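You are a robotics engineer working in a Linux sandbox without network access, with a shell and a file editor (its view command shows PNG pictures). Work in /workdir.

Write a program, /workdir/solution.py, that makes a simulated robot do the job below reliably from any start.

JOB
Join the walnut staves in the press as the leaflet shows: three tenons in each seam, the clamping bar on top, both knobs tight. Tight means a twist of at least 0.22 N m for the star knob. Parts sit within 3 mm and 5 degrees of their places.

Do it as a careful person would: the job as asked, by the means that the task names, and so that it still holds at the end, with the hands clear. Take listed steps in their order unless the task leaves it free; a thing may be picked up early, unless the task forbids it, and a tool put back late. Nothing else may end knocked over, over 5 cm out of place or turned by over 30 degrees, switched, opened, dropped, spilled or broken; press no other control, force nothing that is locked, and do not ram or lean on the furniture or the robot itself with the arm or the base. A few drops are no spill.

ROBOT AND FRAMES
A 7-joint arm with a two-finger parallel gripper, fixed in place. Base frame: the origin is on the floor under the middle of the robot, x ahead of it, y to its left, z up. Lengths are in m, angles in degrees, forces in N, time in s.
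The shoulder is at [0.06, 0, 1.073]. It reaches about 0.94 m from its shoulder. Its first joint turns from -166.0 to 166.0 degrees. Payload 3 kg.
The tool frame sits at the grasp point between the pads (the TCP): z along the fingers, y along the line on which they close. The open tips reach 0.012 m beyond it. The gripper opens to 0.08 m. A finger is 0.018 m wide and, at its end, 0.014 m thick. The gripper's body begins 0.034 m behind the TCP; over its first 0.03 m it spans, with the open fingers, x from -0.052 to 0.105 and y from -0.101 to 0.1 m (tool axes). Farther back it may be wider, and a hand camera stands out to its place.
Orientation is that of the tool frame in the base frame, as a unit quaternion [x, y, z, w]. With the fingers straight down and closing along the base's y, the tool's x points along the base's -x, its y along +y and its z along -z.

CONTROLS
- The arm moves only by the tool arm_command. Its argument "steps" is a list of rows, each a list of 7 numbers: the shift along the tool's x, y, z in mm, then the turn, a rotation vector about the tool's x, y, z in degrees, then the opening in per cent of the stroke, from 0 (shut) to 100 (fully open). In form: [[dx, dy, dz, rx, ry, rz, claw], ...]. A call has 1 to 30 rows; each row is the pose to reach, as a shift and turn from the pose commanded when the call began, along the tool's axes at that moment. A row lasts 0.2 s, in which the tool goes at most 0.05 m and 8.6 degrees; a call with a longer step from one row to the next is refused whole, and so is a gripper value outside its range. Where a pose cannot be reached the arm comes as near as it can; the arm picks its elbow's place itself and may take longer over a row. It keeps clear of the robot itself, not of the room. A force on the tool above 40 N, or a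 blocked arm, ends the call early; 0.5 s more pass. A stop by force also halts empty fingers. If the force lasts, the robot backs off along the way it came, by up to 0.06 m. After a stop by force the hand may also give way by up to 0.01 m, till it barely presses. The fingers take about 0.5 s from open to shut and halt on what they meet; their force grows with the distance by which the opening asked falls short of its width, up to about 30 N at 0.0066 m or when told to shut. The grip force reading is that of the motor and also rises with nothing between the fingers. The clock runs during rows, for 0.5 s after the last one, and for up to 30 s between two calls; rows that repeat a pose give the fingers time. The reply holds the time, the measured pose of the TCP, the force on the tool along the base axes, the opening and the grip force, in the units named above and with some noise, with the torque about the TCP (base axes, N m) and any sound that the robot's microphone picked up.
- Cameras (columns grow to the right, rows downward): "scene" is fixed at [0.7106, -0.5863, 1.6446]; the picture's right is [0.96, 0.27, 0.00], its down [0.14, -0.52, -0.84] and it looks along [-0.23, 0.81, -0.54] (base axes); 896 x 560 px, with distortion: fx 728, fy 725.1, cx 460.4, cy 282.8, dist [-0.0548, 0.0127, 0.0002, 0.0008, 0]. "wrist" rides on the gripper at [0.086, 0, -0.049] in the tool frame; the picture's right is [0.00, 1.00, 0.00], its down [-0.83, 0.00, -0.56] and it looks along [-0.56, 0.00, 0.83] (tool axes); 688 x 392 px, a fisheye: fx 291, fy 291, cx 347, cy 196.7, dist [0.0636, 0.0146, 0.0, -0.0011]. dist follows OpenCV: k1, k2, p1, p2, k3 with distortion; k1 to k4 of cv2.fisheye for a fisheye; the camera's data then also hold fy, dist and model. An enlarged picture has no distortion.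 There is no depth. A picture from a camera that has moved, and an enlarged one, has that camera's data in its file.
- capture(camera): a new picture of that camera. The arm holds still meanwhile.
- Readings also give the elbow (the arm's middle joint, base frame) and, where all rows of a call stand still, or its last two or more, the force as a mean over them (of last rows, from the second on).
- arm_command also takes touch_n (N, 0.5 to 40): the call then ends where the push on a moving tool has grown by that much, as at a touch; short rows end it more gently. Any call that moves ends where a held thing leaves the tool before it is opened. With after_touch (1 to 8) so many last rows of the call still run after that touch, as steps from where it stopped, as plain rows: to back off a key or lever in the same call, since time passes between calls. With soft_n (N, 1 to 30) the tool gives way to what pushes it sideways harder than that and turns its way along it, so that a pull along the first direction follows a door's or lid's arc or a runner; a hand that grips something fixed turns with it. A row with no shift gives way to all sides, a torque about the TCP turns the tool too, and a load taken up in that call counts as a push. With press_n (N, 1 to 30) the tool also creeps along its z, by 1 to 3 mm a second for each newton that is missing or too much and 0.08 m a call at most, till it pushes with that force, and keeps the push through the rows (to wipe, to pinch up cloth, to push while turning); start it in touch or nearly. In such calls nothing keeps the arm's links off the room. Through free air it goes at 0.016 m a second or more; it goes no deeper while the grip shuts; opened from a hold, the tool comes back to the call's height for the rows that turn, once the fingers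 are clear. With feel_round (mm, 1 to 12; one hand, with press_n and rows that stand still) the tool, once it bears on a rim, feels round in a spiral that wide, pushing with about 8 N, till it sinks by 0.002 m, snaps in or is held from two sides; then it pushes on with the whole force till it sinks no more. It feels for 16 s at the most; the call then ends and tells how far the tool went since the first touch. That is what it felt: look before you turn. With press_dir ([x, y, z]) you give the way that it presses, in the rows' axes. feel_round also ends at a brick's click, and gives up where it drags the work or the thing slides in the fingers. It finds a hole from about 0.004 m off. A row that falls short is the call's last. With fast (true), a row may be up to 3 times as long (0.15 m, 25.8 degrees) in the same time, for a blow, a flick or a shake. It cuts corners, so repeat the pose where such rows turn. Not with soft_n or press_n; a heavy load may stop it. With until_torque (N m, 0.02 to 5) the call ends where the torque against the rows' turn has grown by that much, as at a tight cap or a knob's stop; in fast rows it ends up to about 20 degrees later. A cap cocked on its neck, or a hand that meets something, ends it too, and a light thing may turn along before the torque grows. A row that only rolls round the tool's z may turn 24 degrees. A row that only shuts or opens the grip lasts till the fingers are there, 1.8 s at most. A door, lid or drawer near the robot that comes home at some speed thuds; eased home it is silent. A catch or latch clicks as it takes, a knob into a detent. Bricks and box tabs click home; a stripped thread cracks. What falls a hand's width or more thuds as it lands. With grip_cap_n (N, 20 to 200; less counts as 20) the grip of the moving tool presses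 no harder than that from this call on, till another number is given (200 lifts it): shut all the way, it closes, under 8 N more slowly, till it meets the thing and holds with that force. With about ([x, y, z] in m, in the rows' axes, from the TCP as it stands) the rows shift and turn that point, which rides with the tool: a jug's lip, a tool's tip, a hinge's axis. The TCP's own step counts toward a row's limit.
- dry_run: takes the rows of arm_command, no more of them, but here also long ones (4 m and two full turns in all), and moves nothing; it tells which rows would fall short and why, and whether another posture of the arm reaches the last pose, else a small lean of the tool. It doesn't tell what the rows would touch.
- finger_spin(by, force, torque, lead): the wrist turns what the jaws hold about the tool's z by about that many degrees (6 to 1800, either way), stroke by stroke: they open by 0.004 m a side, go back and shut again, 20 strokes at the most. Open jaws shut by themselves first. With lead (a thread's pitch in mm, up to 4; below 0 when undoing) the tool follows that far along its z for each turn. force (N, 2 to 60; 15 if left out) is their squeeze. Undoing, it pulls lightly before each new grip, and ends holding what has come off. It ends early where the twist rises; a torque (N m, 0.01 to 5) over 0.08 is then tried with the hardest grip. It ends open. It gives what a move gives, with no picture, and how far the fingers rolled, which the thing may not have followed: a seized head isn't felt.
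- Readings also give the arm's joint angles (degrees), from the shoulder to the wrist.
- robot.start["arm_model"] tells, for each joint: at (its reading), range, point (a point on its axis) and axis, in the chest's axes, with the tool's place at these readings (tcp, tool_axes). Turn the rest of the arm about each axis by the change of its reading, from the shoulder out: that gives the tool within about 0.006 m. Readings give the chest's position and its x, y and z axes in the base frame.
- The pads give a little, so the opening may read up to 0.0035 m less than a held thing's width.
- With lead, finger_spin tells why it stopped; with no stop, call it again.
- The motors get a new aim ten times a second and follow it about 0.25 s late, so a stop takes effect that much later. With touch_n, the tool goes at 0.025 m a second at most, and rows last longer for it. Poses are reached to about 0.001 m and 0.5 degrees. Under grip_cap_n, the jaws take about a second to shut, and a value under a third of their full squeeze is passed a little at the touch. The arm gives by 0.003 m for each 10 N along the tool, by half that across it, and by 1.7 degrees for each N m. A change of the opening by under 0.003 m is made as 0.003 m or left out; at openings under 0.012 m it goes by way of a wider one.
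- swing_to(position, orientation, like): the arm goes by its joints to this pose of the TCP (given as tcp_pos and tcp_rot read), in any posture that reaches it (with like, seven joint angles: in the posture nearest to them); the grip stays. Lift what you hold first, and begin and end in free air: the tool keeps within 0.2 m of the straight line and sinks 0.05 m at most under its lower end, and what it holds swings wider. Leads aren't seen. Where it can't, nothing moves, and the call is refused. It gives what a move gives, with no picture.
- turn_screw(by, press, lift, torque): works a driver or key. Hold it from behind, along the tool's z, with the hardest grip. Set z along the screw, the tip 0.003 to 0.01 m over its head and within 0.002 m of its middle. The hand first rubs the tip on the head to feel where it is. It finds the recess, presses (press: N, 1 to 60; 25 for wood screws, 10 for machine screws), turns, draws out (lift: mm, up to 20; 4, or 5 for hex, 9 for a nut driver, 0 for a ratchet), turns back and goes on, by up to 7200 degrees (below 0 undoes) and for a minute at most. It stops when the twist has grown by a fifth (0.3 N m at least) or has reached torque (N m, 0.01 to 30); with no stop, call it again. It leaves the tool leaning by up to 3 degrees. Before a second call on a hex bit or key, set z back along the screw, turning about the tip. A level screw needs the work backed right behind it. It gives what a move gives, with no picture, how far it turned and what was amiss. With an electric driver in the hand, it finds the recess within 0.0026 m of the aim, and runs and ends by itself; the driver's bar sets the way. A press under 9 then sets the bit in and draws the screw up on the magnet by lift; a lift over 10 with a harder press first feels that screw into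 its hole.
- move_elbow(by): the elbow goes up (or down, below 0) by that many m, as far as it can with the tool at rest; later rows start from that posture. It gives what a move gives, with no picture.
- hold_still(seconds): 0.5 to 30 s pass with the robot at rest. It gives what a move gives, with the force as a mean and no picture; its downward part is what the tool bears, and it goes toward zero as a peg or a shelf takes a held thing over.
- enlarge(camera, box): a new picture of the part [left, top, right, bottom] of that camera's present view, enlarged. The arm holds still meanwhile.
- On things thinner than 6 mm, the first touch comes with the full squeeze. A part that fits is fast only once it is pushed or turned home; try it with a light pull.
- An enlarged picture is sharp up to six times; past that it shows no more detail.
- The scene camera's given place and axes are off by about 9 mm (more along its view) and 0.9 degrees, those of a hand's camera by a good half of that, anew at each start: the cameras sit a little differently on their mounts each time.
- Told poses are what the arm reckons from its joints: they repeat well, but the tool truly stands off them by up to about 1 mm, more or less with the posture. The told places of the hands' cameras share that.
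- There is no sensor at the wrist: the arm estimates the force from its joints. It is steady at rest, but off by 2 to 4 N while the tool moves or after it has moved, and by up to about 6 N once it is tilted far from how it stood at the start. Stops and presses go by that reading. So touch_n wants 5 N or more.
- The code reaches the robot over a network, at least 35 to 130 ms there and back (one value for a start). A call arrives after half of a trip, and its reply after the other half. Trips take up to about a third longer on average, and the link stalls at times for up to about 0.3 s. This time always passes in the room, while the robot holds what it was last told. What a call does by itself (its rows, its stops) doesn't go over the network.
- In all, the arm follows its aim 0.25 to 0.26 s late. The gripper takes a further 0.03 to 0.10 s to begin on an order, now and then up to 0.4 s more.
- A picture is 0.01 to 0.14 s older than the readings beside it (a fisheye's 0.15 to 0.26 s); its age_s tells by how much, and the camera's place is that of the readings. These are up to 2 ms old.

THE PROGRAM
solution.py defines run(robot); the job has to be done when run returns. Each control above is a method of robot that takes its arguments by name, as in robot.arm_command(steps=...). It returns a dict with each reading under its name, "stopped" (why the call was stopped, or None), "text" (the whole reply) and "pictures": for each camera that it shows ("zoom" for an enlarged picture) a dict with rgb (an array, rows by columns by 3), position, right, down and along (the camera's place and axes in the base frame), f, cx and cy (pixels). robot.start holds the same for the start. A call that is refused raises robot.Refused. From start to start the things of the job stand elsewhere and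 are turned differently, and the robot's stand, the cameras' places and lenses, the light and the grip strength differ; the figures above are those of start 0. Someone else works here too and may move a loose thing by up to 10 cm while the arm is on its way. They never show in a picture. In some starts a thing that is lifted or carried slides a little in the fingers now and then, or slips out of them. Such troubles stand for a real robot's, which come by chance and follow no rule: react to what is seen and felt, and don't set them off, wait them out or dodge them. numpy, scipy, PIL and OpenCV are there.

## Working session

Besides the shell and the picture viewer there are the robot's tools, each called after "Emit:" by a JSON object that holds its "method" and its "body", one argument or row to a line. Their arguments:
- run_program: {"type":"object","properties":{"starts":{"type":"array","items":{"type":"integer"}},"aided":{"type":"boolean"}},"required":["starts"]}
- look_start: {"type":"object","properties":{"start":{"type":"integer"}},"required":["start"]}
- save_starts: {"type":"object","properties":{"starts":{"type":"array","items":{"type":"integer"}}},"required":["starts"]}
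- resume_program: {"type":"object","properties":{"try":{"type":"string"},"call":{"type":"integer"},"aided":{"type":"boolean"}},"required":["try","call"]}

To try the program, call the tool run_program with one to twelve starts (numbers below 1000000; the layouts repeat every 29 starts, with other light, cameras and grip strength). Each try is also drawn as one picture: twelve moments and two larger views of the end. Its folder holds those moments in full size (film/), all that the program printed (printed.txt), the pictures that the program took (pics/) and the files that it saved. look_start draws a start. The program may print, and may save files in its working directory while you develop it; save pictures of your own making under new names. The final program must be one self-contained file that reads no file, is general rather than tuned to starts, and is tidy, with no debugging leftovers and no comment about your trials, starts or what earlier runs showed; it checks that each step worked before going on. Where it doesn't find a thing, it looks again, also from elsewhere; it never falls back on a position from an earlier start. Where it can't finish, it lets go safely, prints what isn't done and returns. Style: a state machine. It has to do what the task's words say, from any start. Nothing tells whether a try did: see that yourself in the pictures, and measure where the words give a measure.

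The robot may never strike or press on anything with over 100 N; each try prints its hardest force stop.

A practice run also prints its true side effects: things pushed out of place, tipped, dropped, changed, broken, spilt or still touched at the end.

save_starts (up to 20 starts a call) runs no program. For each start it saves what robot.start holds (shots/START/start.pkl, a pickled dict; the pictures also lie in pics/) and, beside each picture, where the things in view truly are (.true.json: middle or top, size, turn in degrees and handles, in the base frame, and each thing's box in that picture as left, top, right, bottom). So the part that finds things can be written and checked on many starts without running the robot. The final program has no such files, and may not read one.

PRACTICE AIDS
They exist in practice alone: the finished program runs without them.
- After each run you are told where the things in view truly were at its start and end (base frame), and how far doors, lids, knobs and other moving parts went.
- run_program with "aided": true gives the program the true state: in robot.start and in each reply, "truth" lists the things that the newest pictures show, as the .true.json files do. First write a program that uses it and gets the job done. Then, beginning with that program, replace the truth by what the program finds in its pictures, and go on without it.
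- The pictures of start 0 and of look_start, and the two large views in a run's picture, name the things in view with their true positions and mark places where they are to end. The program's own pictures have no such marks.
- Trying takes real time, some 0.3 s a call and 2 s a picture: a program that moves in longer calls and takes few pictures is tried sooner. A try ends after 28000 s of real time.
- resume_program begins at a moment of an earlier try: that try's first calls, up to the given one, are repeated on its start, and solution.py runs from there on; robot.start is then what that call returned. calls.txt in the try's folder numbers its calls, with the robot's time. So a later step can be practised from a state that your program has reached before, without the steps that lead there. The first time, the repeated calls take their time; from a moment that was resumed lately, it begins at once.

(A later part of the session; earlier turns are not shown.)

```bash
cd /workdir; cat src/30_vision.py src/40_arm.py
```

```text
# ---------------------------------------------------------------- pictures and edge fitting

PIXEL_MIDDLE = 0.5
CONTRAST_AXES = np.array([[0.33, 0.34, 0.33], [2.0, -2.0, 0.0], [0.6, 0.6, -1.2]], np.float32)
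EDGE_CONTRAST = 0.035
SAMPLE_SHARE = 0.2


class Lens:
    """A camera's projection, as told in a picture's data."""

    def __init__(self, picture):
        self.focal = np.array([picture["f"], picture.get("fy", picture["f"])], float)
        self.centre = np.array([picture["cx"], picture["cy"]], float)
        self.fisheye = picture["dist"] if picture.get("model") == "fisheye" else None
        self.size = np.array(picture["rgb"].shape[1::-1], float)

    def project(self, points):
        """Pixels of points in the camera's frame; what is behind the camera lands far outside."""
        depth = points[..., 2:]
        flat = points[..., :2] / np.maximum(depth, 1e-4)
        if self.fisheye is not None:
            radius = np.maximum(np.linalg.norm(flat, axis=-1, keepdims=True), 1e-9)
            angle = np.arctan(radius)
            flat = flat / radius * angle * np.polyval([*self.fisheye[3::-1], 1], angle ** 2)
        return np.where(depth > 0.005, flat * self.focal + self.centre - PIXEL_MIDDLE, -1e4)

    def inside(self, pixels, margin=0.0):
        return np.all((pixels >= margin) & (pixels <= self.size - 1 - margin), axis=-1)


class Mount:
    """The wrist camera's told place in the tool frame, how it truly sits relative to that, and its colour cast."""

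    SPREAD = (5 * MM,) * 3 + (0.6,) * 3

    def __init__(self, in_tool):
        self.in_tool, self.error, self.grey = in_tool, np.eye(4), np.zeros(2)

    @property
    def pose(self):
        return self.in_tool @ self.error


def told_pose(picture):
    pose = shift(*picture["position"])
    pose[:3, :3] = Rotation.from_matrix(np.column_stack([picture[k] for k in ("right", "down", "along")])).as_matrix()
    return pose


class View:
    """A picture of the wrist camera, with the camera's pose and the opening of the fingers that hide part of it."""

    def __init__(self, picture, mount, tool, opening):
        self.rgb, self.lens = picture["rgb"], Lens(picture)
        self.mount, self.opening = mount, opening
        tool = tool.copy()
        tool[:3, :3] = told_pose(picture)[:3, :3] @ mount.in_tool[:3, :3].T
        self.told, self.slack = tool @ mount.in_tool, np.eye(4)
        self.images = {}

    @property
    def pose(self):
        return self.told @ self.slack @ self.mount.error

    def pixels(self, points):
        return self.lens.project(apply(inverse(self.pose), points))

    def scale(self, point):
        """Pixels to the metre at a point."""
        return self.lens.focal[0] / apply(inverse(self.pose), point)[2]

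    def surface_at(self, pixel, bodies):
        """Where a pixel's line of sight meets one of the bodies or the bench."""
        ray = self.pose[:3, :3] @ np.r_[(pixel + PIXEL_MIDDLE - self.lens.centre) / self.lens.focal, 1]
        points = self.pose[:3, 3] + np.arange(0.1, 1.2, 0.003)[:, None] * ray
        blocks = [(body.pose, body.shape.solids) for body in bodies]
        return points[np.argmax(behind_blocks(self.pose[:3, 3], points, blocks) | (points[:, 2] < TABLE))]

    def in_camera(self, body):
        """The body's pose in the camera's frame."""
        return inverse(self.mount.pose if body.held else self.pose) @ body.pose

    def sees(self, points, bodies=()):
        """Which points of the base frame are in the picture and not hidden."""
        points = apply(inverse(self.pose), points)
        seen = self.lens.inside(self.lens.project(points), 2)
        seen[seen] = ~self.hidden(points[seen], bodies)
        return seen

    def contrast_image(self, blur):
        """Brightness and two colour differences, all as logarithms, so that light and cast matter little."""
        if blur not in self.images:
            smooth = cv2.GaussianBlur(self.rgb.astype(np.float32), (0, 0), blur)
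            self.images[blur] = cv2.transform(np.log(smooth + 40), CONTRAST_AXES)
        return self.images[blur]

    def hidden(self, points, bodies):
        """Which points, given in the camera's frame, lie behind one of the bodies or the fingers."""
        blocks = [(self.in_camera(body), body.shape.solids) for body in bodies]
        return behind_blocks(np.zeros(3), points, [*blocks, (inverse(self.mount.pose), hand_blocks(self.opening))])


def behind_blocks(eye, points, blocks):
    """Which points an eye cannot see for the blocks: pairs of a pose and boxes in its frame."""
    hidden = np.zeros(len(points), bool)
    for pose, solids in blocks:
        back = inverse(pose)
        hidden |= segments_hit(apply(back, eye), apply(back, points), solids)
    return hidden


def segments_hit(origin, ends, solids):
    """Which of the lines from the origin to the ends pass through one of the boxes (low, high)."""
    way = ends - origin
    rate = 1 / np.where(np.abs(way) < 1e-9, 1e-9, way).T
    enter, leave = 0.0, 1.0
    for axis in range(3):
        first, second = (np.outer(solids[:, side, axis] - origin[axis], rate[axis]) for side in (0, 1))
        enter, leave = np.maximum(enter, np.minimum(first, second)), np.minimum(leave, np.maximum(first, second))
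    return np.any(enter < leave, axis=0)


def sample(image, pixels):
    """Bilinear samples of an image at an array of pixels with two leading axes."""
    return cv2.remap(image, np.clip(pixels, -1e4, 1e4).astype(np.float32), None, cv2.INTER_LINEAR,
                     borderMode=cv2.BORDER_REPLICATE)


class Body:
    """A shape at a pose: in the base frame or, while it is held, in the tool frame."""

    def __init__(self, shape, pose, held=False):
        self.shape, self.pose, self.held = shape, pose, held


class EdgeScan:
    """The contrast across every visible edge sample of a body in one undistorted view."""

    STEPS = 16

    def __init__(self, view, body, others, reach):
        self.view, self.body = view, body
        pose = view.in_camera(body)
        self.index, local = body.shape.facing(inverse(pose)[:3, 3])
        points = apply(pose, local)
        pixels = view.lens.project(points)
        ahead = view.lens.project(points + 1e-4 * body.shape.tangent[self.index] @ pose[:3, :3].T) - pixels
        scale = view.lens.focal[0] / np.maximum(points[:, 2], 0.005)
        keep = view.lens.inside(pixels, 4) & (np.linalg.norm(ahead, axis=1) > 0.2e-4 * scale)
        keep[keep] = ~view.hidden(points[keep], [body, *others])
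        self.index, self.count = self.index[keep], int(keep.sum())
        if not self.count:
            return
        local, points, pixels, along, self.scale = local[keep], points[keep], pixels[keep], unit(ahead[keep]), scale[keep]
        across = along[:, ::-1] * [1, -1]
        self.weight = body.shape.weight[self.index]
        self.step = np.clip(reach * self.scale / self.STEPS, 0.5, 6.0)
        self.measure(pixels, along, across)
        slope = np.column_stack([across, -np.sum(across * points[:, :2], axis=1) / points[:, 2]]) * self.scale[:, None]
        in_body = slope @ pose[:3, :3]
        self.by_body = np.hstack([in_body, np.radians(np.cross(local, in_body))])
        self.by_camera = -np.hstack([slope, np.radians(np.cross(points, slope))])

    def measure(self, pixels, along, across):
        step = float(np.median(self.step))
        image = self.view.contrast_image(0.7 if step < 1 else 1.2 if step < 2.2 else 2.4)
        offsets = np.arange(-self.STEPS - 2, self.STEPS + 3) * self.step[:, None]
        line = pixels[:, None] + offsets[..., None] * across[:, None]
        stride = max(1.2, step) * along[:, None]
        profile = sum(sample(image, line + k * stride) for k in (-1, 0, 1)) / 3
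        change = np.linalg.norm(profile[:, 2:] - profile[:, :-2], axis=2)
        if step < 1:
            change *= (1 / step) ** 0.5
        self.change = change
        middle = change[:, 1:-1]
        self.peak = (middle >= change[:, :-2]) & (middle > change[:, 2:])
        self.strength = middle ** 2 / (middle ** 2 + EDGE_CONTRAST ** 2)

    def response(self, moves):
        """How well the edges match after each of the given twists of the body."""
        ridge = cv2.GaussianBlur(np.where(self.peak, self.strength, 0).astype(np.float32), (5, 1), 1.0)
        column = np.rint(self.by_body @ moves.T / self.step[:, None]).astype(int) + self.STEPS
        found = np.take_along_axis(ridge, np.clip(column, 0, 2 * self.STEPS), axis=1)
        return self.weight @ np.where((column >= 0) & (column <= 2 * self.STEPS), found, 0)

    def nearest(self, expected, width):
        """The offset (pixels) and strength of the likeliest edge near the expected offsets."""
        offsets = np.arange(-self.STEPS, self.STEPS + 1) * self.step[:, None]
        merit = self.peak * self.strength * np.exp(-0.5 * ((offsets - expected[:, None]) / width[:, None]) ** 2)
        rows, best = np.arange(self.count), np.argmax(merit, axis=1)
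        before, here, after = (self.change[rows, best + k] for k in (0, 1, 2))
        fine = np.clip(0.5 * (before - after) / np.minimum(before - 2 * here + after, -1e-9), -0.5, 0.5)
        return offsets[rows, best] + fine * self.step, self.strength[rows, best] * (merit[rows, best] > 1e-6)

    def noise(self):
        return np.hypot(np.maximum(0.6, 0.5 * self.step), 0.08 * MM * self.scale)

    def matched(self, tolerance):
        """Which samples have a clear edge within the tolerance (or a pixel)."""
        width = np.maximum(1.0, tolerance * self.scale)
        offset, strength = self.nearest(np.zeros(self.count), width)
        return (np.abs(offset) < width) & (strength > 0.3)


def scan_all(bodies, views, others, reach):
    scans = [EdgeScan(view, body, [b for b in (*bodies, *others) if b is not body], reach)
             for view in views for body in bodies]
    return [scan for scan in scans if scan.count]


def search(body, views, spread, others=()):
    """Moves the body to where its edges match best within about twice the spread (a twist)."""
    spread = np.array(spread, float)
    reach = 2.2 * (spread[:3].max() + math.radians(spread[3:].max()) * body.shape.radius)
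    scans = scan_all([body], views, others, reach)
    if not scans:
        return
    dice = np.random.default_rng(0)
    seeds = np.zeros((1, 6))
    for size, count in ((1.0, 2400), (0.3, 900), (0.1, 600), (0.04, 300)):
        moves = np.vstack([seeds, seeds[dice.integers(len(seeds), size=count)] + dice.normal(size=(count, 6)) * spread * size])
        merit = sum(scan.response(moves) for scan in scans)
        merit = merit * (1 - 0.01 * np.sum((moves / np.maximum(spread, 1e-9)) ** 2, axis=1))
        seeds = moves[np.argsort(-merit)[:max(1, int(30 * size))]]
    body.pose = body.pose @ from_twist(seeds[0])


def refine(priors, views, others=(), reaches=(2 * MM, 1 * MM, 0.6 * MM), mount=None, slack=None):
    """Least-squares fit of bodies to the edges in the views.

    priors maps each body to (expected pose, spread). With a mount, that is fitted too; with a slack
    (a spread), so is each view's own error.
    """
    bodies = list(priors)
    unknowns = [(body, "pose", *priors[body]) for body in bodies]
    if mount:
        unknowns.append((mount, "error", np.eye(4), Mount.SPREAD))
    if slack is not None:
        unknowns += [(view, "slack", np.eye(4), slack) for view in views]
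    place = {id(owner): slice(6 * k, 6 * k + 6) for k, (owner, *_) in enumerate(unknowns)}
    stiffness = np.concatenate([np.array(spread, float) for *_, spread in unknowns]) ** -2.0
    for reach in reaches:
        scans = scan_all(bodies, views, others, reach)
        slopes = []
        for scan in scans:
            slope = np.zeros((scan.count, len(stiffness)))
            slope[:, place[id(scan.body)]] = scan.by_body
            for owner in (scan.view.mount, None if scan.body.held else scan.view):
                if id(owner) in place:
                    slope[:, place[id(owner)]] = scan.by_camera
            slopes.append(slope)
        off = np.concatenate([twist_of(inverse(expected) @ getattr(owner, name)) for owner, name, expected, _ in unknowns])
        move = np.zeros(len(stiffness))
        for share in (0.5, 0.35, 0.25, 0.15, 0.1):
            normal, pull = np.diag(stiffness), -stiffness * off
            for scan, slope in zip(scans, slopes):
                noise = scan.noise()
                width = np.maximum(share * reach * scan.scale, 1.5 * noise)
                offset, strength = scan.nearest(slope @ move, width)
                weight = SAMPLE_SHARE * scan.weight * strength / noise ** 2 / (1 + ((offset - slope @ move) / width) ** 2) ** 2
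                normal = normal + slope.T @ (weight[:, None] * slope)
                pull = pull + slope.T @ (weight * offset)
            move = np.linalg.solve(normal, pull)
        for owner, name, *_ in unknowns:
            setattr(owner, name, getattr(owner, name) @ from_twist(move[place[id(owner)]]))


def agreement(body, views, others=(), tags=None, tolerance=0.35 * MM):
    """The share of the body's visible edge samples (of some tags, if given) that the views confirm, and their number."""
    good = total = count = 0
    for scan in scan_all([body], views, others, 1.5 * MM):
        weight = scan.weight * (True if tags is None else np.isin(body.shape.tag[scan.index], tags))
        good, total, count = good + weight @ scan.matched(tolerance), total + weight.sum(), count + np.count_nonzero(weight)
    return good / max(total, 1e-9), count


def evidence(body, view, tolerance=0.15 * MM):
    """The body's visible edge samples that lie exactly on strong edges of a view count for it, the others against it."""
    total = 0.0
    for scan in scan_all([body], [view], (), 1 * MM):
        width = np.maximum(0.7, tolerance * scan.scale)
        offset, strength = scan.nearest(np.zeros(scan.count), width)
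        total += scan.weight @ (strength * np.exp(-0.5 * (offset / width) ** 2) - 0.4) / math.sqrt(scan.weight.sum())
    return total


def lock_on(view, body):
    """Gives the view the slack with which the body appears where the picture shows it; tells whether that has worked."""
    trials = []
    for start in itertools.product((0, 12 * MM, -12 * MM), repeat=3):
        seen = Body(body.shape, body.pose @ shift(*start))
        search(seen, [view], (9 * MM, 9 * MM, 6 * MM, 0.4, 0.4, 0.8))
        refine({seen: (seen.pose.copy(), [10 * MM] * 3 + [0.7, 0.7, 2.0])}, [view], reaches=(3 * MM, 1.5 * MM))
        trials.append((agreement(seen, [view], tolerance=0.7 * MM)[0], seen.pose))
        if trials[-1][0] > 0.95:
            break
    share, pose = max(trials, key=lambda trial: trial[0])
    view.slack = inverse(view.told) @ body.pose @ inverse(pose) @ view.pose @ inverse(view.mount.error)
    return share > 0.8
# ---------------------------------------------------------------- the arm


class Trouble(Exception):
    """A step did not work out; the state machine decides what follows."""


STRIDE, TURN_STRIDE = 0.044, 7.6

# Up to a hub; on through poses of the tool, with the elbow up, or through postures; down to the goal with a swivel.
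Route = collections.namedtuple("Route", "hub poses postures goal swivel")


def paced(path, stride):
    """Poses along a path (a function of 0 to 1), at most a stride apart, that start and end gently."""
    shares = np.linspace(0, 1, 13)
    marks = [path(share) for share in shares]
    steps = np.array([twist_of(inverse(a) @ b) for a, b in zip(marks, marks[1:])])
    cost = np.maximum(np.linalg.norm(steps[:, :3], axis=1) / stride, np.linalg.norm(steps[:, 3:], axis=1) / TURN_STRIDE)
    spent = np.r_[0, np.cumsum(cost + 1e-6)]
    for count in itertools.count(1):
        pace = np.minimum(1, (np.minimum(np.arange(count), np.arange(count)[::-1]) + 0.8) / 2.4)
        if pace.sum() >= spent[-1]:
            return [path(share) for share in np.interp(np.cumsum(pace) / pace.sum() * spent[-1], spent, shares)]


def straight(start, goal, stride=STRIDE):
    twist = twist_of(inverse(start) @ goal)
    return paced(lambda share: start @ from_twist(twist * share), stride)


class Chain:
    """The arm's kinematics, for postures with the elbow up. The swivel, the third joint's angle, sets it aside."""

    LIMIT_MARGIN = np.array([5, 5, 5, 0, 5, 5, 4], float)
    ELBOW_RANGE = (46.0, 173.0)
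    FREE = [0, 1, 3, 4, 5, 6]

    def __init__(self, start):
        model = start["arm_model"]
        chest = shift(*start["chest position"])
        chest[:3, :3] = np.array(start["chest axes"]).T
        self.at = np.array(model["at"], float)
        self.low, self.high = np.array(model["range"], float).T + [self.LIMIT_MARGIN, -self.LIMIT_MARGIN]
        self.low[3], self.high[3] = self.ELBOW_RANGE
        self.point = apply(chest, model["point"])
        self.axis = unit(model["axis"]) @ chest[:3, :3].T
        tool = shift(*model["tcp"])
        tool[:3, :3] = Rotation.from_matrix(np.array(model["tool_axes"]).T).as_matrix()
        self.tool = chest @ tool
        self.shoulder = self.point[0]

    def place(self, joints):
        """The tool's pose, and each joint's point and axis."""
        turns = Rotation.from_rotvec(self.axis * (joints - self.at)[:, None], degrees=True).as_matrix()
        pose, points, axes = np.eye(4), np.zeros((7, 3)), np.zeros((7, 3))
        for k in range(7):
            points[k], axes[k] = pose[:3, :3] @ self.point[k] + pose[:3, 3], pose[:3, :3] @ self.axis[k]
            link = np.eye(4)
            link[:3, :3], link[:3, 3] = turns[k], self.point[k] - turns[k] @ self.point[k]
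            pose = pose @ link
        return pose @ self.tool, points, axes

    def polar(self, point):
        """A point's bearing from the shoulder, its distance from it on the level, and its height."""
        x, y = point[:2] - self.shoulder[:2]
        return np.array([math.degrees(math.atan2(y, x)), math.hypot(x, y), point[2]])

    def from_polar(self, bearing, distance, height):
        return np.array([self.shoulder[0] + distance * math.cos(math.radians(bearing)),
                         self.shoulder[1] + distance * math.sin(math.radians(bearing)), height])

    def may_reach(self, pose):
        """A quick test of the wrist's distance from the shoulder."""
        crown = pose[:3, 3] - 0.21 * pose[:3, 2] - self.shoulder
        along = crown @ pose[:3, 2]
        return math.hypot(*crown[:2]) > 0.15 and math.hypot(math.sqrt(crown @ crown - along ** 2) - 0.088, along) < 0.715

    def solve(self, pose, swivel=0.0):
        """The joint angles for a tool pose, or None if it is out of comfortable reach."""
        roll = self.roll(pose)
        if not (self.may_reach(pose) and self.low[6] + 6 < roll < self.high[6] - 6):
            return None
        bearing, distance, _ = self.polar(pose[:3, 3] - 0.21 * pose[:3, 2])
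        joints = np.array([bearing - 0.7 * swivel, 150 * (distance - 0.5), swivel, 205 - 165 * distance, 0, 55, roll])
        for _ in range(14):
            tool, points, axes = self.place(joints)
            error = np.r_[pose[:3, 3] - tool[:3, 3], 0.3 * Rotation.from_matrix(pose[:3, :3] @ tool[:3, :3].T).as_rotvec()]
            if np.linalg.norm(error) < 1 * MM:
                wrist_may_flip = abs(joints[4]) > 70 and joints[5] < 15
                return joints if np.all((joints >= self.low) & (joints <= self.high)) and not wrist_may_flip else None
            slope = np.hstack([np.cross(axes, tool[:3, 3] - points), 0.3 * axes])[self.FREE]
            step = np.degrees(np.linalg.solve(slope @ slope.T + 1e-4 * np.eye(6), slope @ error))
            joints[self.FREE] += step * min(1.0, 25 / np.abs(step).max())
        return None

    def strain(self, pose):
        """How near the joints are to the ends of their ranges at a pose in reach: 0 in the middles, 1 at an end."""
        return np.abs((2 * self.solve(pose) - self.low - self.high) / (self.high - self.low)).max()

    def roll(self, pose):
        """Roughly the angle of the last joint at a tool pose."""
        return wrap(self.polar(pose[:3, 3] - 0.21 * pose[:3, 2])[0] - heading_of(pose) + 225) - 45

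    def sweep(self, start, goal, round_shoulder=False):
        """A way on which the hand turns in the sense that its last joint allows."""
        first, last = self.polar(start[:3, 3]), self.polar(goal[:3, 3])
        estimate = last[0] - first[0] - (self.roll(goal) - self.roll(start))
        spin = estimate + wrap(heading_of(goal) - heading_of(start) - estimate)
        tilt = twist_of(inverse(start) @ turn(z=-spin) @ goal)[3:]

        def path(share):
            pose = turn(z=spin * share) @ start @ turn(*(tilt * share))
            pose[:3, 3] = (self.from_polar(*(first + (last - first) * share)) if round_shoulder
                           else start[:3, 3] + (goal[:3, 3] - start[:3, 3]) * share)
            return pose

        return paced(path, STRIDE)

    def limbs(self, joints):
        """Balls (x, y, z, radius) that fill the wrist and the forearm."""
        tool, points, axes = self.place(joints)
        elbow, wrist, sideways = points[3], points[5], axes[5]
        flange, crown = apply(tool, [(0, 0, -0.13), (0, 0, -0.25)])
        capsules = [(flange, crown, 0.047), ((flange + 2 * crown) / 3, wrist, 0.052),
                    (wrist, wrist + 0.085 * sideways, 0.055),
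                    (wrist + 0.08 * sideways, wrist - 0.22 * axes[4] + 0.03 * sideways, 0.045),
                    (wrist - 0.22 * axes[4], elbow, 0.065)]
        return np.vstack([np.column_stack([np.linspace(start, end, 6), np.full(6, radius)]) for start, end, radius in capsules])


class Arm:
    """Moves the tool to poses of the base frame and keeps the newest readings."""

    FULL_OPENING = 0.08
    ROWS = 30
    SWIVEL_LEAD = 1.05

    def __init__(self, robot):
        self.robot = robot
        self.chain = Chain(robot.start)
        self.note(robot.start)
        self.opening, self.swivel = self.width, 0.0

    def note(self, reply):
        self.pose = shift(*reply["tcp_pos"])
        self.pose[:3, :3] = Rotation.from_quat(reply["tcp_rot"]).as_matrix()
        self.joints = np.array(reply["joint angles"], float)
        self.width, self.moment = reply["width"], np.array(reply["moment"], float)
        self.stopped = reply["stopped"]

    def command(self, moves, **options):
        """One call, through poses given in the tool's frame as it stands."""
        claw = 100 * min(max(self.opening / self.FULL_OPENING, 0.0), 1.0)
        rows = [[*(twist[:3] / MM), *twist[3:], claw] for twist in map(twist_of, moves)]
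        self.note(self.robot.arm_command(steps=np.round(rows, 3).tolist(), **options))

    def follow(self, poses, rest=0, **options):
        """Goes through the poses, one to a row, and rests for some rows. Tells whether it came to the end."""
        poses = [self.pose, *poses, *[poses[-1]] * rest]
        while len(poses) > 1:
            back = inverse(poses[0])
            moves = [back @ pose for pose in poses[1:self.ROWS + 1]]
            moves = list(itertools.takewhile(lambda move: np.trace(move[:3, :3]) > -0.9, moves))
            self.command(moves, **options)
            if self.stopped:
                return False
            poses = poses[len(moves):]
        return True

    def move(self, *goals, rest=0, stride=STRIDE):
        """Straight moves through free air."""
        legs = zip([self.pose, *goals], goals)
        self.run_freely([pose for start, goal in legs for pose in straight(start, goal, stride)], rest)

    def touch(self, *goals, force=8.0):
        """Slow straight moves that end at a touch. Tells how far from the last goal the tool has stayed."""
        legs = zip([self.pose, *goals], goals)
        self.follow([pose for start, goal in legs for pose in straight(start, goal, 0.005)], rest=2, touch_n=force)
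        return np.linalg.norm(self.pose[:3, 3] - goals[-1][:3, 3])

    def own(self, way):
        """A direction of the base frame along the tool's axes."""
        return (way @ self.pose[:3, :3]).tolist()

    def press(self, force, way, rows=5, **options):
        """Pushes with a force along a direction of the base frame."""
        self.command([np.eye(4)] * rows, press_n=force, press_dir=self.own(way), **options)

    def roll(self, angle, **options):
        """Turns the hand about its own axis. Tells whether it came to the end."""
        angles = np.linspace(0, angle, 1 + math.ceil(abs(angle) / 23))[1:]
        return self.follow([self.pose @ turn(z=part) for part in angles], **options)

    def twist_after(self, angle):
        """Rolls the hand by a small angle; gives the torque that then stands against a forward roll."""
        self.command([turn(z=angle)] * 3)
        return -self.moment @ self.pose[:3, 2]

    def travel(self, route):
        if not route:
            raise Trouble("there is no free way for the hand")
        if self.swivel:
            self.climb(route.hub, self.swivel)
            if route.poses:
                self.set_elbow(0.0)
        self.run_freely([*straight(self.pose, route.hub), *route.poses])
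        for joints in route.postures:
            self.swing(self.chain.place(joints)[0], joints)
        self.climb(route.goal, route.swivel, rest=3)

    def swing(self, pose, joints):
        self.note(self.robot.swing_to(position=pose[:3, 3].tolist(), like=joints.tolist(),
                                      orientation=Rotation.from_matrix(pose[:3, :3]).as_quat().tolist()))

    def climb(self, goal, swivel, rest=0):
        """Goes straight to a goal. An elbow that is set aside drifts back meanwhile, so it is set anew on the way."""
        start = self.pose
        way = twist_of(inverse(start) @ goal)
        pieces = 1 + int(np.linalg.norm(way[:3]) / 0.07) * bool(swivel)
        self.set_elbow(swivel)
        for piece in range(1, pieces + 1):
            self.move(start @ from_twist(way * piece / pieces), rest=rest * (piece == pieces))
            if swivel:
                self.set_elbow(swivel)

    def set_elbow(self, swivel):
        """Brings the elbow to where the planner reckons with it, in steps so small that the tool stays."""
        self.swivel, chain, pose = swivel, self.chain, self.pose
        swivel *= self.SWIVEL_LEAD
        joints = chain.solve(pose, swivel)
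        if joints is None or np.linalg.norm(chain.place(joints)[1][3] - chain.place(self.joints)[1][3]) < 0.025:
            return
        stray = np.linalg.norm(chain.place((joints + self.joints) / 2)[0][:3, 3] - pose[:3, 3])
        for step in np.linspace(self.joints[2], swivel, 1 + math.ceil(math.sqrt(stray / 0.005)))[1:]:
            like = chain.solve(pose, step)
            if like is not None:
                self.swing(pose, like)

    def run_freely(self, poses, rest=0):
        if not self.follow(poses, rest):
            raise Trouble(f"the arm was stopped: {self.stopped}")

    def rest(self, rows=2):
        if rows:
            self.command([np.eye(4)] * rows)

    def set_opening(self, opening, rows=2):
        self.opening = opening
        self.rest(rows)
```

```bash
cd /workdir; cat src/45_room.py src/50_eyes.py src/55_find.py
```

```text
# ---------------------------------------------------------------- keeping clear

HAND_MARGIN, LIMB_MARGIN = 3 * MM, 8 * MM
SWIVELS = (0.0, 25.0, -25.0, 50.0, -50.0, 70.0, -70.0)


class Blocks:
    """Boxes at any angle, made from pairs of a pose and boxes (low, high) in its frame."""

    def __init__(self, placed):
        self.centre = np.vstack([apply(pose, boxes.mean(axis=1)) for pose, boxes in placed])
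        self.half = np.vstack([(boxes[:, 1] - boxes[:, 0]) / 2 for _, boxes in placed])
        self.axes = np.vstack([np.tile(pose[:3, :3], (len(boxes), 1, 1)) for pose, boxes in placed])

    def gaps_to_points(self, points):
        """For each point, the distance to the nearest box."""
        local = np.einsum("mki,nmk->nmi", self.axes, points[:, None] - self.centre)
        return np.linalg.norm(np.maximum(np.abs(local) - self.half, 0), axis=2).min(axis=1)

    def gaps_to_boxes(self, pose, boxes):
        """For each box in the pose's frame, the gap to the nearest box along the best separating axis."""
        mine, theirs = (boxes[:, 1] - boxes[:, 0])[:, None] / 2, self.half
        turned = pose[:3, :3].T @ self.axes
        size = np.abs(turned)
        apart = apply(inverse(pose), self.centre) - boxes.mean(axis=1)[:, None]
        my_faces = np.abs(apart) - mine - np.einsum("mij,mj->mi", size, theirs)
        their_faces = np.abs(np.einsum("nmi,mij->nmj", apart, turned)) - theirs - np.einsum("ni,mij->nmj", mine[:, 0], size)
        one, two = [1, 2, 0], [2, 0, 1]
        edges = (np.abs(apart[..., two, None] * turned[:, one] - apart[..., one, None] * turned[:, two])
                 - mine[..., one, None] * size[:, two] - mine[..., two, None] * size[:, one]
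                 - theirs[:, None, one] * size[..., two] - theirs[:, None, two] * size[..., one])
        length = np.sqrt(np.maximum(1 - turned ** 2, 0))
        edges = np.where(length > 0.05, edges / np.maximum(length, 0.05), -1.0)
        return np.maximum(np.maximum(my_faces, their_faces).max(axis=2), edges.max(axis=(2, 3))).min(axis=1)


class Room:
    """Tells whether the arm, with what it holds, keeps clear of some bodies, by a share of the usual margins."""

    def __init__(self, chain, bodies, margins=1.0):
        self.chain, self.hand_margin, self.limb_margin = chain, margins * HAND_MARGIN, margins * LIMB_MARGIN
        self.blocks = Blocks([(body.pose, body.shape.bulk) for body in bodies])

    def hand_gap(self, tool, opening):
        """The room that is left round the hand; the fingers need less of it than its body."""
        gaps = self.blocks.gaps_to_boxes(tool, np.vstack([hand_blocks(opening), HAND_EXTRAS]))
        return min(gaps[1:-len(HAND_EXTRAS)].min(), min(gaps[0], *gaps[-len(HAND_EXTRAS):]) - self.hand_margin)

    def body_gap(self, pose, shape):
        return self.blocks.gaps_to_boxes(pose, shape.bulk).min()

    def limb_gap(self, joints):
        """The room that is left round the wrist and the forearm; negative for a pose out of reach, which has no joints."""
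        if joints is None:
            return -1.0
        balls = self.chain.limbs(joints)
        return (self.blocks.gaps_to_points(balls[:, :3]) - balls[:, 3]).min() - self.limb_margin

    def fits_hand(self, tool, opening, load, gap):
        return self.hand_gap(tool, opening) >= gap and (load is None or self.body_gap(tool @ load.pose, load.shape) >= gap)

    def fits_posture(self, joints, opening, load, gap):
        return self.fits_hand(self.chain.place(joints)[0], opening, load, gap) and self.limb_gap(joints) >= gap

    def swivel_for(self, tools, opening, load=None, gap=0.5 * MM, swivels=SWIVELS):
        """A swivel with which all the tool poses are in reach and leave the gap (one, or one for each); else None."""
        tests = list(zip(tools, np.broadcast_to(gap, len(tools))))
        if all(self.fits_hand(tool, opening, load, gap) for tool, gap in tests):
            for swivel in swivels:
                if all(self.limb_gap(self.chain.solve(tool, swivel)) >= min(gap, 5 * MM) for tool, gap in tests):
                    return swivel
        return None

    def admits(self, tools, opening, load=None, gap=0.5 * MM, swivel=0.0):
        return self.swivel_for(tools, opening, load, gap, (swivel,)) is not None
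# ---------------------------------------------------------------- the wrist camera

WRIST_CAMERA_AT = (0.086, 0.0, -0.049)
WRIST_CAMERA_SLANT = 34.2
SHARPEST_ZOOM = 6.0


class Eyes:
    """Takes enlarged pictures of given places, with the arm at rest."""

    def __init__(self, robot, arm):
        self.robot, self.arm = robot, arm
        picture = robot.start["pictures"]["wrist"]
        in_tool = inverse(arm.pose) @ told_pose(picture)
        in_tool[:3, 3] = WRIST_CAMERA_AT
        self.lens, self.mount = Lens(picture), Mount(in_tool)

    def shoot(self, points, margin=3.0):
        """An enlarged picture that holds those of the points that the camera has in view."""
        lens = self.lens
        pixels = lens.project(apply(inverse(self.arm.pose @ self.mount.pose), points))
        pixels = pixels[lens.inside(pixels, -20)]
        if not len(pixels):
            raise Trouble("the place is outside the camera's view")
        low, high = np.maximum(pixels.min(axis=0) - margin, 0), np.minimum(pixels.max(axis=0) + margin, lens.size)
        half = np.maximum((high - low) / 2, lens.size / SHARPEST_ZOOM / 2)
        middle = np.clip((low + high) / 2, half, lens.size - half)
        box = [int(round(value)) for value in (*(middle - half), *(middle + half))]
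        picture = self.robot.enlarge(camera="wrist", box=box)["pictures"]["zoom"]
        return View(picture, self.mount, self.arm.pose, self.arm.width)

    def facing(self, target, distance, yaw, slant=WRIST_CAMERA_SLANT):
        """The tool pose from which the camera looks at a target, slanted from straight down."""
        tool = turn(z=yaw) @ FINGERS_DOWN @ turn(y=WRIST_CAMERA_SLANT - slant)
        camera = tool @ self.mount.pose
        tool[:3, 3] = target - distance * camera[:3, 2] - camera[:3, 3]
        return tool


def box_points(pose, half):
    """The corners, edge middles and face middles of a box about a pose."""
    return apply(pose, np.array(list(itertools.product((-1, 0, 1), repeat=3))) * half)
# ---------------------------------------------------------------- finding things on the bench


def ramp(value, zero, one):
    return np.clip((value - zero) / (one - zero), 0, 1)


def tints(view):
    """Red against green and green against blue, as logarithms, and the brightness against the greater part of the view."""
    light = np.log(cv2.GaussianBlur(view.rgb, (0, 0), 0.8).astype(np.float32) + 4)
    return light[..., :2] - light[..., 1:], light[..., 1] - np.percentile(light[::4, ::4, 1], 65)


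def prevailing_grey(views):
    """The tint of the bench top, which takes up most of these views."""
    tint = np.vstack([tints(view)[0][(view.rgb.min(axis=2) > 30) & (view.rgb.max(axis=2) < 245)][::7] for view in views])
    grey = np.array([0.02, 0.05], np.float32)
    for width in (0.2, 0.1, 0.06):
        near = np.abs(tint - grey).max(axis=1) < width
        grey = np.median(tint[near], axis=0) if near.any() else grey
    return grey


def maple(red, yellow, _):
    return ramp(yellow, 0.06, 0.13) * ramp(red / np.maximum(yellow, 0.01), 0.85, 0.6) * ramp(red, -0.06, -0.02)


def walnut(red, yellow, _):
    return ramp(red, 0.05, 0.11) * ramp(red / np.maximum(yellow, 0.01), 0.55, 0.8) * ramp(red, 0.5, 0.38)


def beech(red, yellow, light):
    return ramp(red, 0.15, 0.2) * ramp(red, 0.38, 0.32) * ramp(yellow - red, 0.04, 0.08) * ramp(light, -0.95, -0.65)


def orange(red, yellow, _):
    return ramp(red, 0.28, 0.42) * ramp(yellow, 0.1, 0.2)


def colour_image(view, material):
    """How much each pixel of a view looks like a material, from 0 to 1."""
    if material not in view.images:
        tint, light = tints(view)
        view.images[material] = material(*np.moveaxis(tint - view.mount.grey, 2, 0), light).astype(np.float32)
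    return view.images[material]


def patches(view, material, known):
    """The outlines of the patches of a material's colour that none of the known bodies explains, the largest first."""
    mask = np.uint8(colour_image(view, material) > 0.5)
    for body in known:
        for low, high in body.shape.bulk:
            pixels = view.pixels(box_points(body.pose @ shift(*(low + high) / 2), (high - low) / 2 + 2 * MM))
            pixels = pixels[view.lens.inside(pixels, -5000)]
            if len(pixels):
                cv2.fillConvexPoly(mask, cv2.convexHull(np.int32(pixels)), 0)
    mask = cv2.morphologyEx(mask, cv2.MORPH_OPEN, np.ones((5, 5), np.uint8))
    outlines = cv2.findContours(mask, cv2.RETR_EXTERNAL, cv2.CHAIN_APPROX_NONE)[0]
    return [outline[:, 0] for outline in sorted(outlines, key=cv2.contourArea, reverse=True)]


class Plan:
    """A map, seen from above, of where something of one material may stand between two heights."""

    def __init__(self, views, material, frame, half, heights, cell=2 * MM):
        self.cell, self.frame, self.half = cell, at_height(frame, max(heights)), np.array(half, float)
        x, y = np.meshgrid(*(np.arange(-extent, extent, cell) for extent in half))
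        self.points = apply(self.frame, np.stack([x, y, 0 * x], axis=-1))
        total, count = np.zeros(x.shape, np.float32), np.zeros(x.shape, np.float32)
        for view in views:
            seen = view.sees(self.points[::3, ::3].reshape(-1, 3)).reshape(x[::3, ::3].shape)
            seen = cv2.resize(seen.astype(np.float32), x.shape[::-1]) > 0.9
            colour = colour_image(view, material)
            levels = [sample(colour, view.pixels(self.points + (height - max(heights)) * UP)) for height in heights]
            total += seen * (levels[-1] + 2 * np.min(levels, axis=0)) / 3
            count += seen
        self.share = total / np.maximum(count, 1)

    def blank(self, body):
        """Takes the place of a known body off the map."""
        low, high = body.shape.bulk[0, :, :2]
        local = apply(inverse(body.pose), self.points)[..., :2]
        if lean_of(body.pose) < 10:
            self.share[np.all((local > low) & (local < high), axis=-1)] = 0

    def rectangles(self, length, width, count, period=180.0, least=0.25):
        """The poses at which a rectangle is best filled with the colour and least surrounded by it."""
        reach = int((math.hypot(length, width) / 2 + 0.015) / self.cell)
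        x, y = np.meshgrid(*[np.arange(-reach, reach + 1) * self.cell] * 2)
        best, best_yaw = np.full(self.share.shape, -1, np.float32), np.zeros(self.share.shape)
        for yaw in np.arange(0, period, math.degrees(0.018 / length)):
            cos, sin = math.cos(math.radians(yaw)), math.sin(math.radians(yaw))
            beyond_end, beyond_side = np.abs(cos * x + sin * y) - length / 2, np.abs(cos * y - sin * x) - width / 2
            inside = np.maximum(beyond_end, beyond_side) < 0
            sides = (beyond_end < 0) & (np.abs(beyond_side - 0.007) < 0.004)
            ends = (beyond_side < 0) & (np.abs(beyond_end - 0.008) < 0.005)
            kernel = inside / inside.sum() - 0.45 * sides / sides.sum() - 0.15 * ends / ends.sum()
            merit = cv2.filter2D(self.share, -1, kernel.astype(np.float32), borderType=cv2.BORDER_CONSTANT)
            best, best_yaw = np.maximum(best, merit), np.where(merit > best, yaw, best_yaw)
        peaks = np.argwhere((best >= cv2.dilate(best, np.ones((9, 9), np.uint8))) & (best > least))
        peaks = sorted(peaks, key=lambda peak: -best[tuple(peak)])[:count]
        return [self.frame @ upright(*(peak[::-1] * self.cell - self.half), 0, best_yaw[tuple(peak)]) for peak in peaks]
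```

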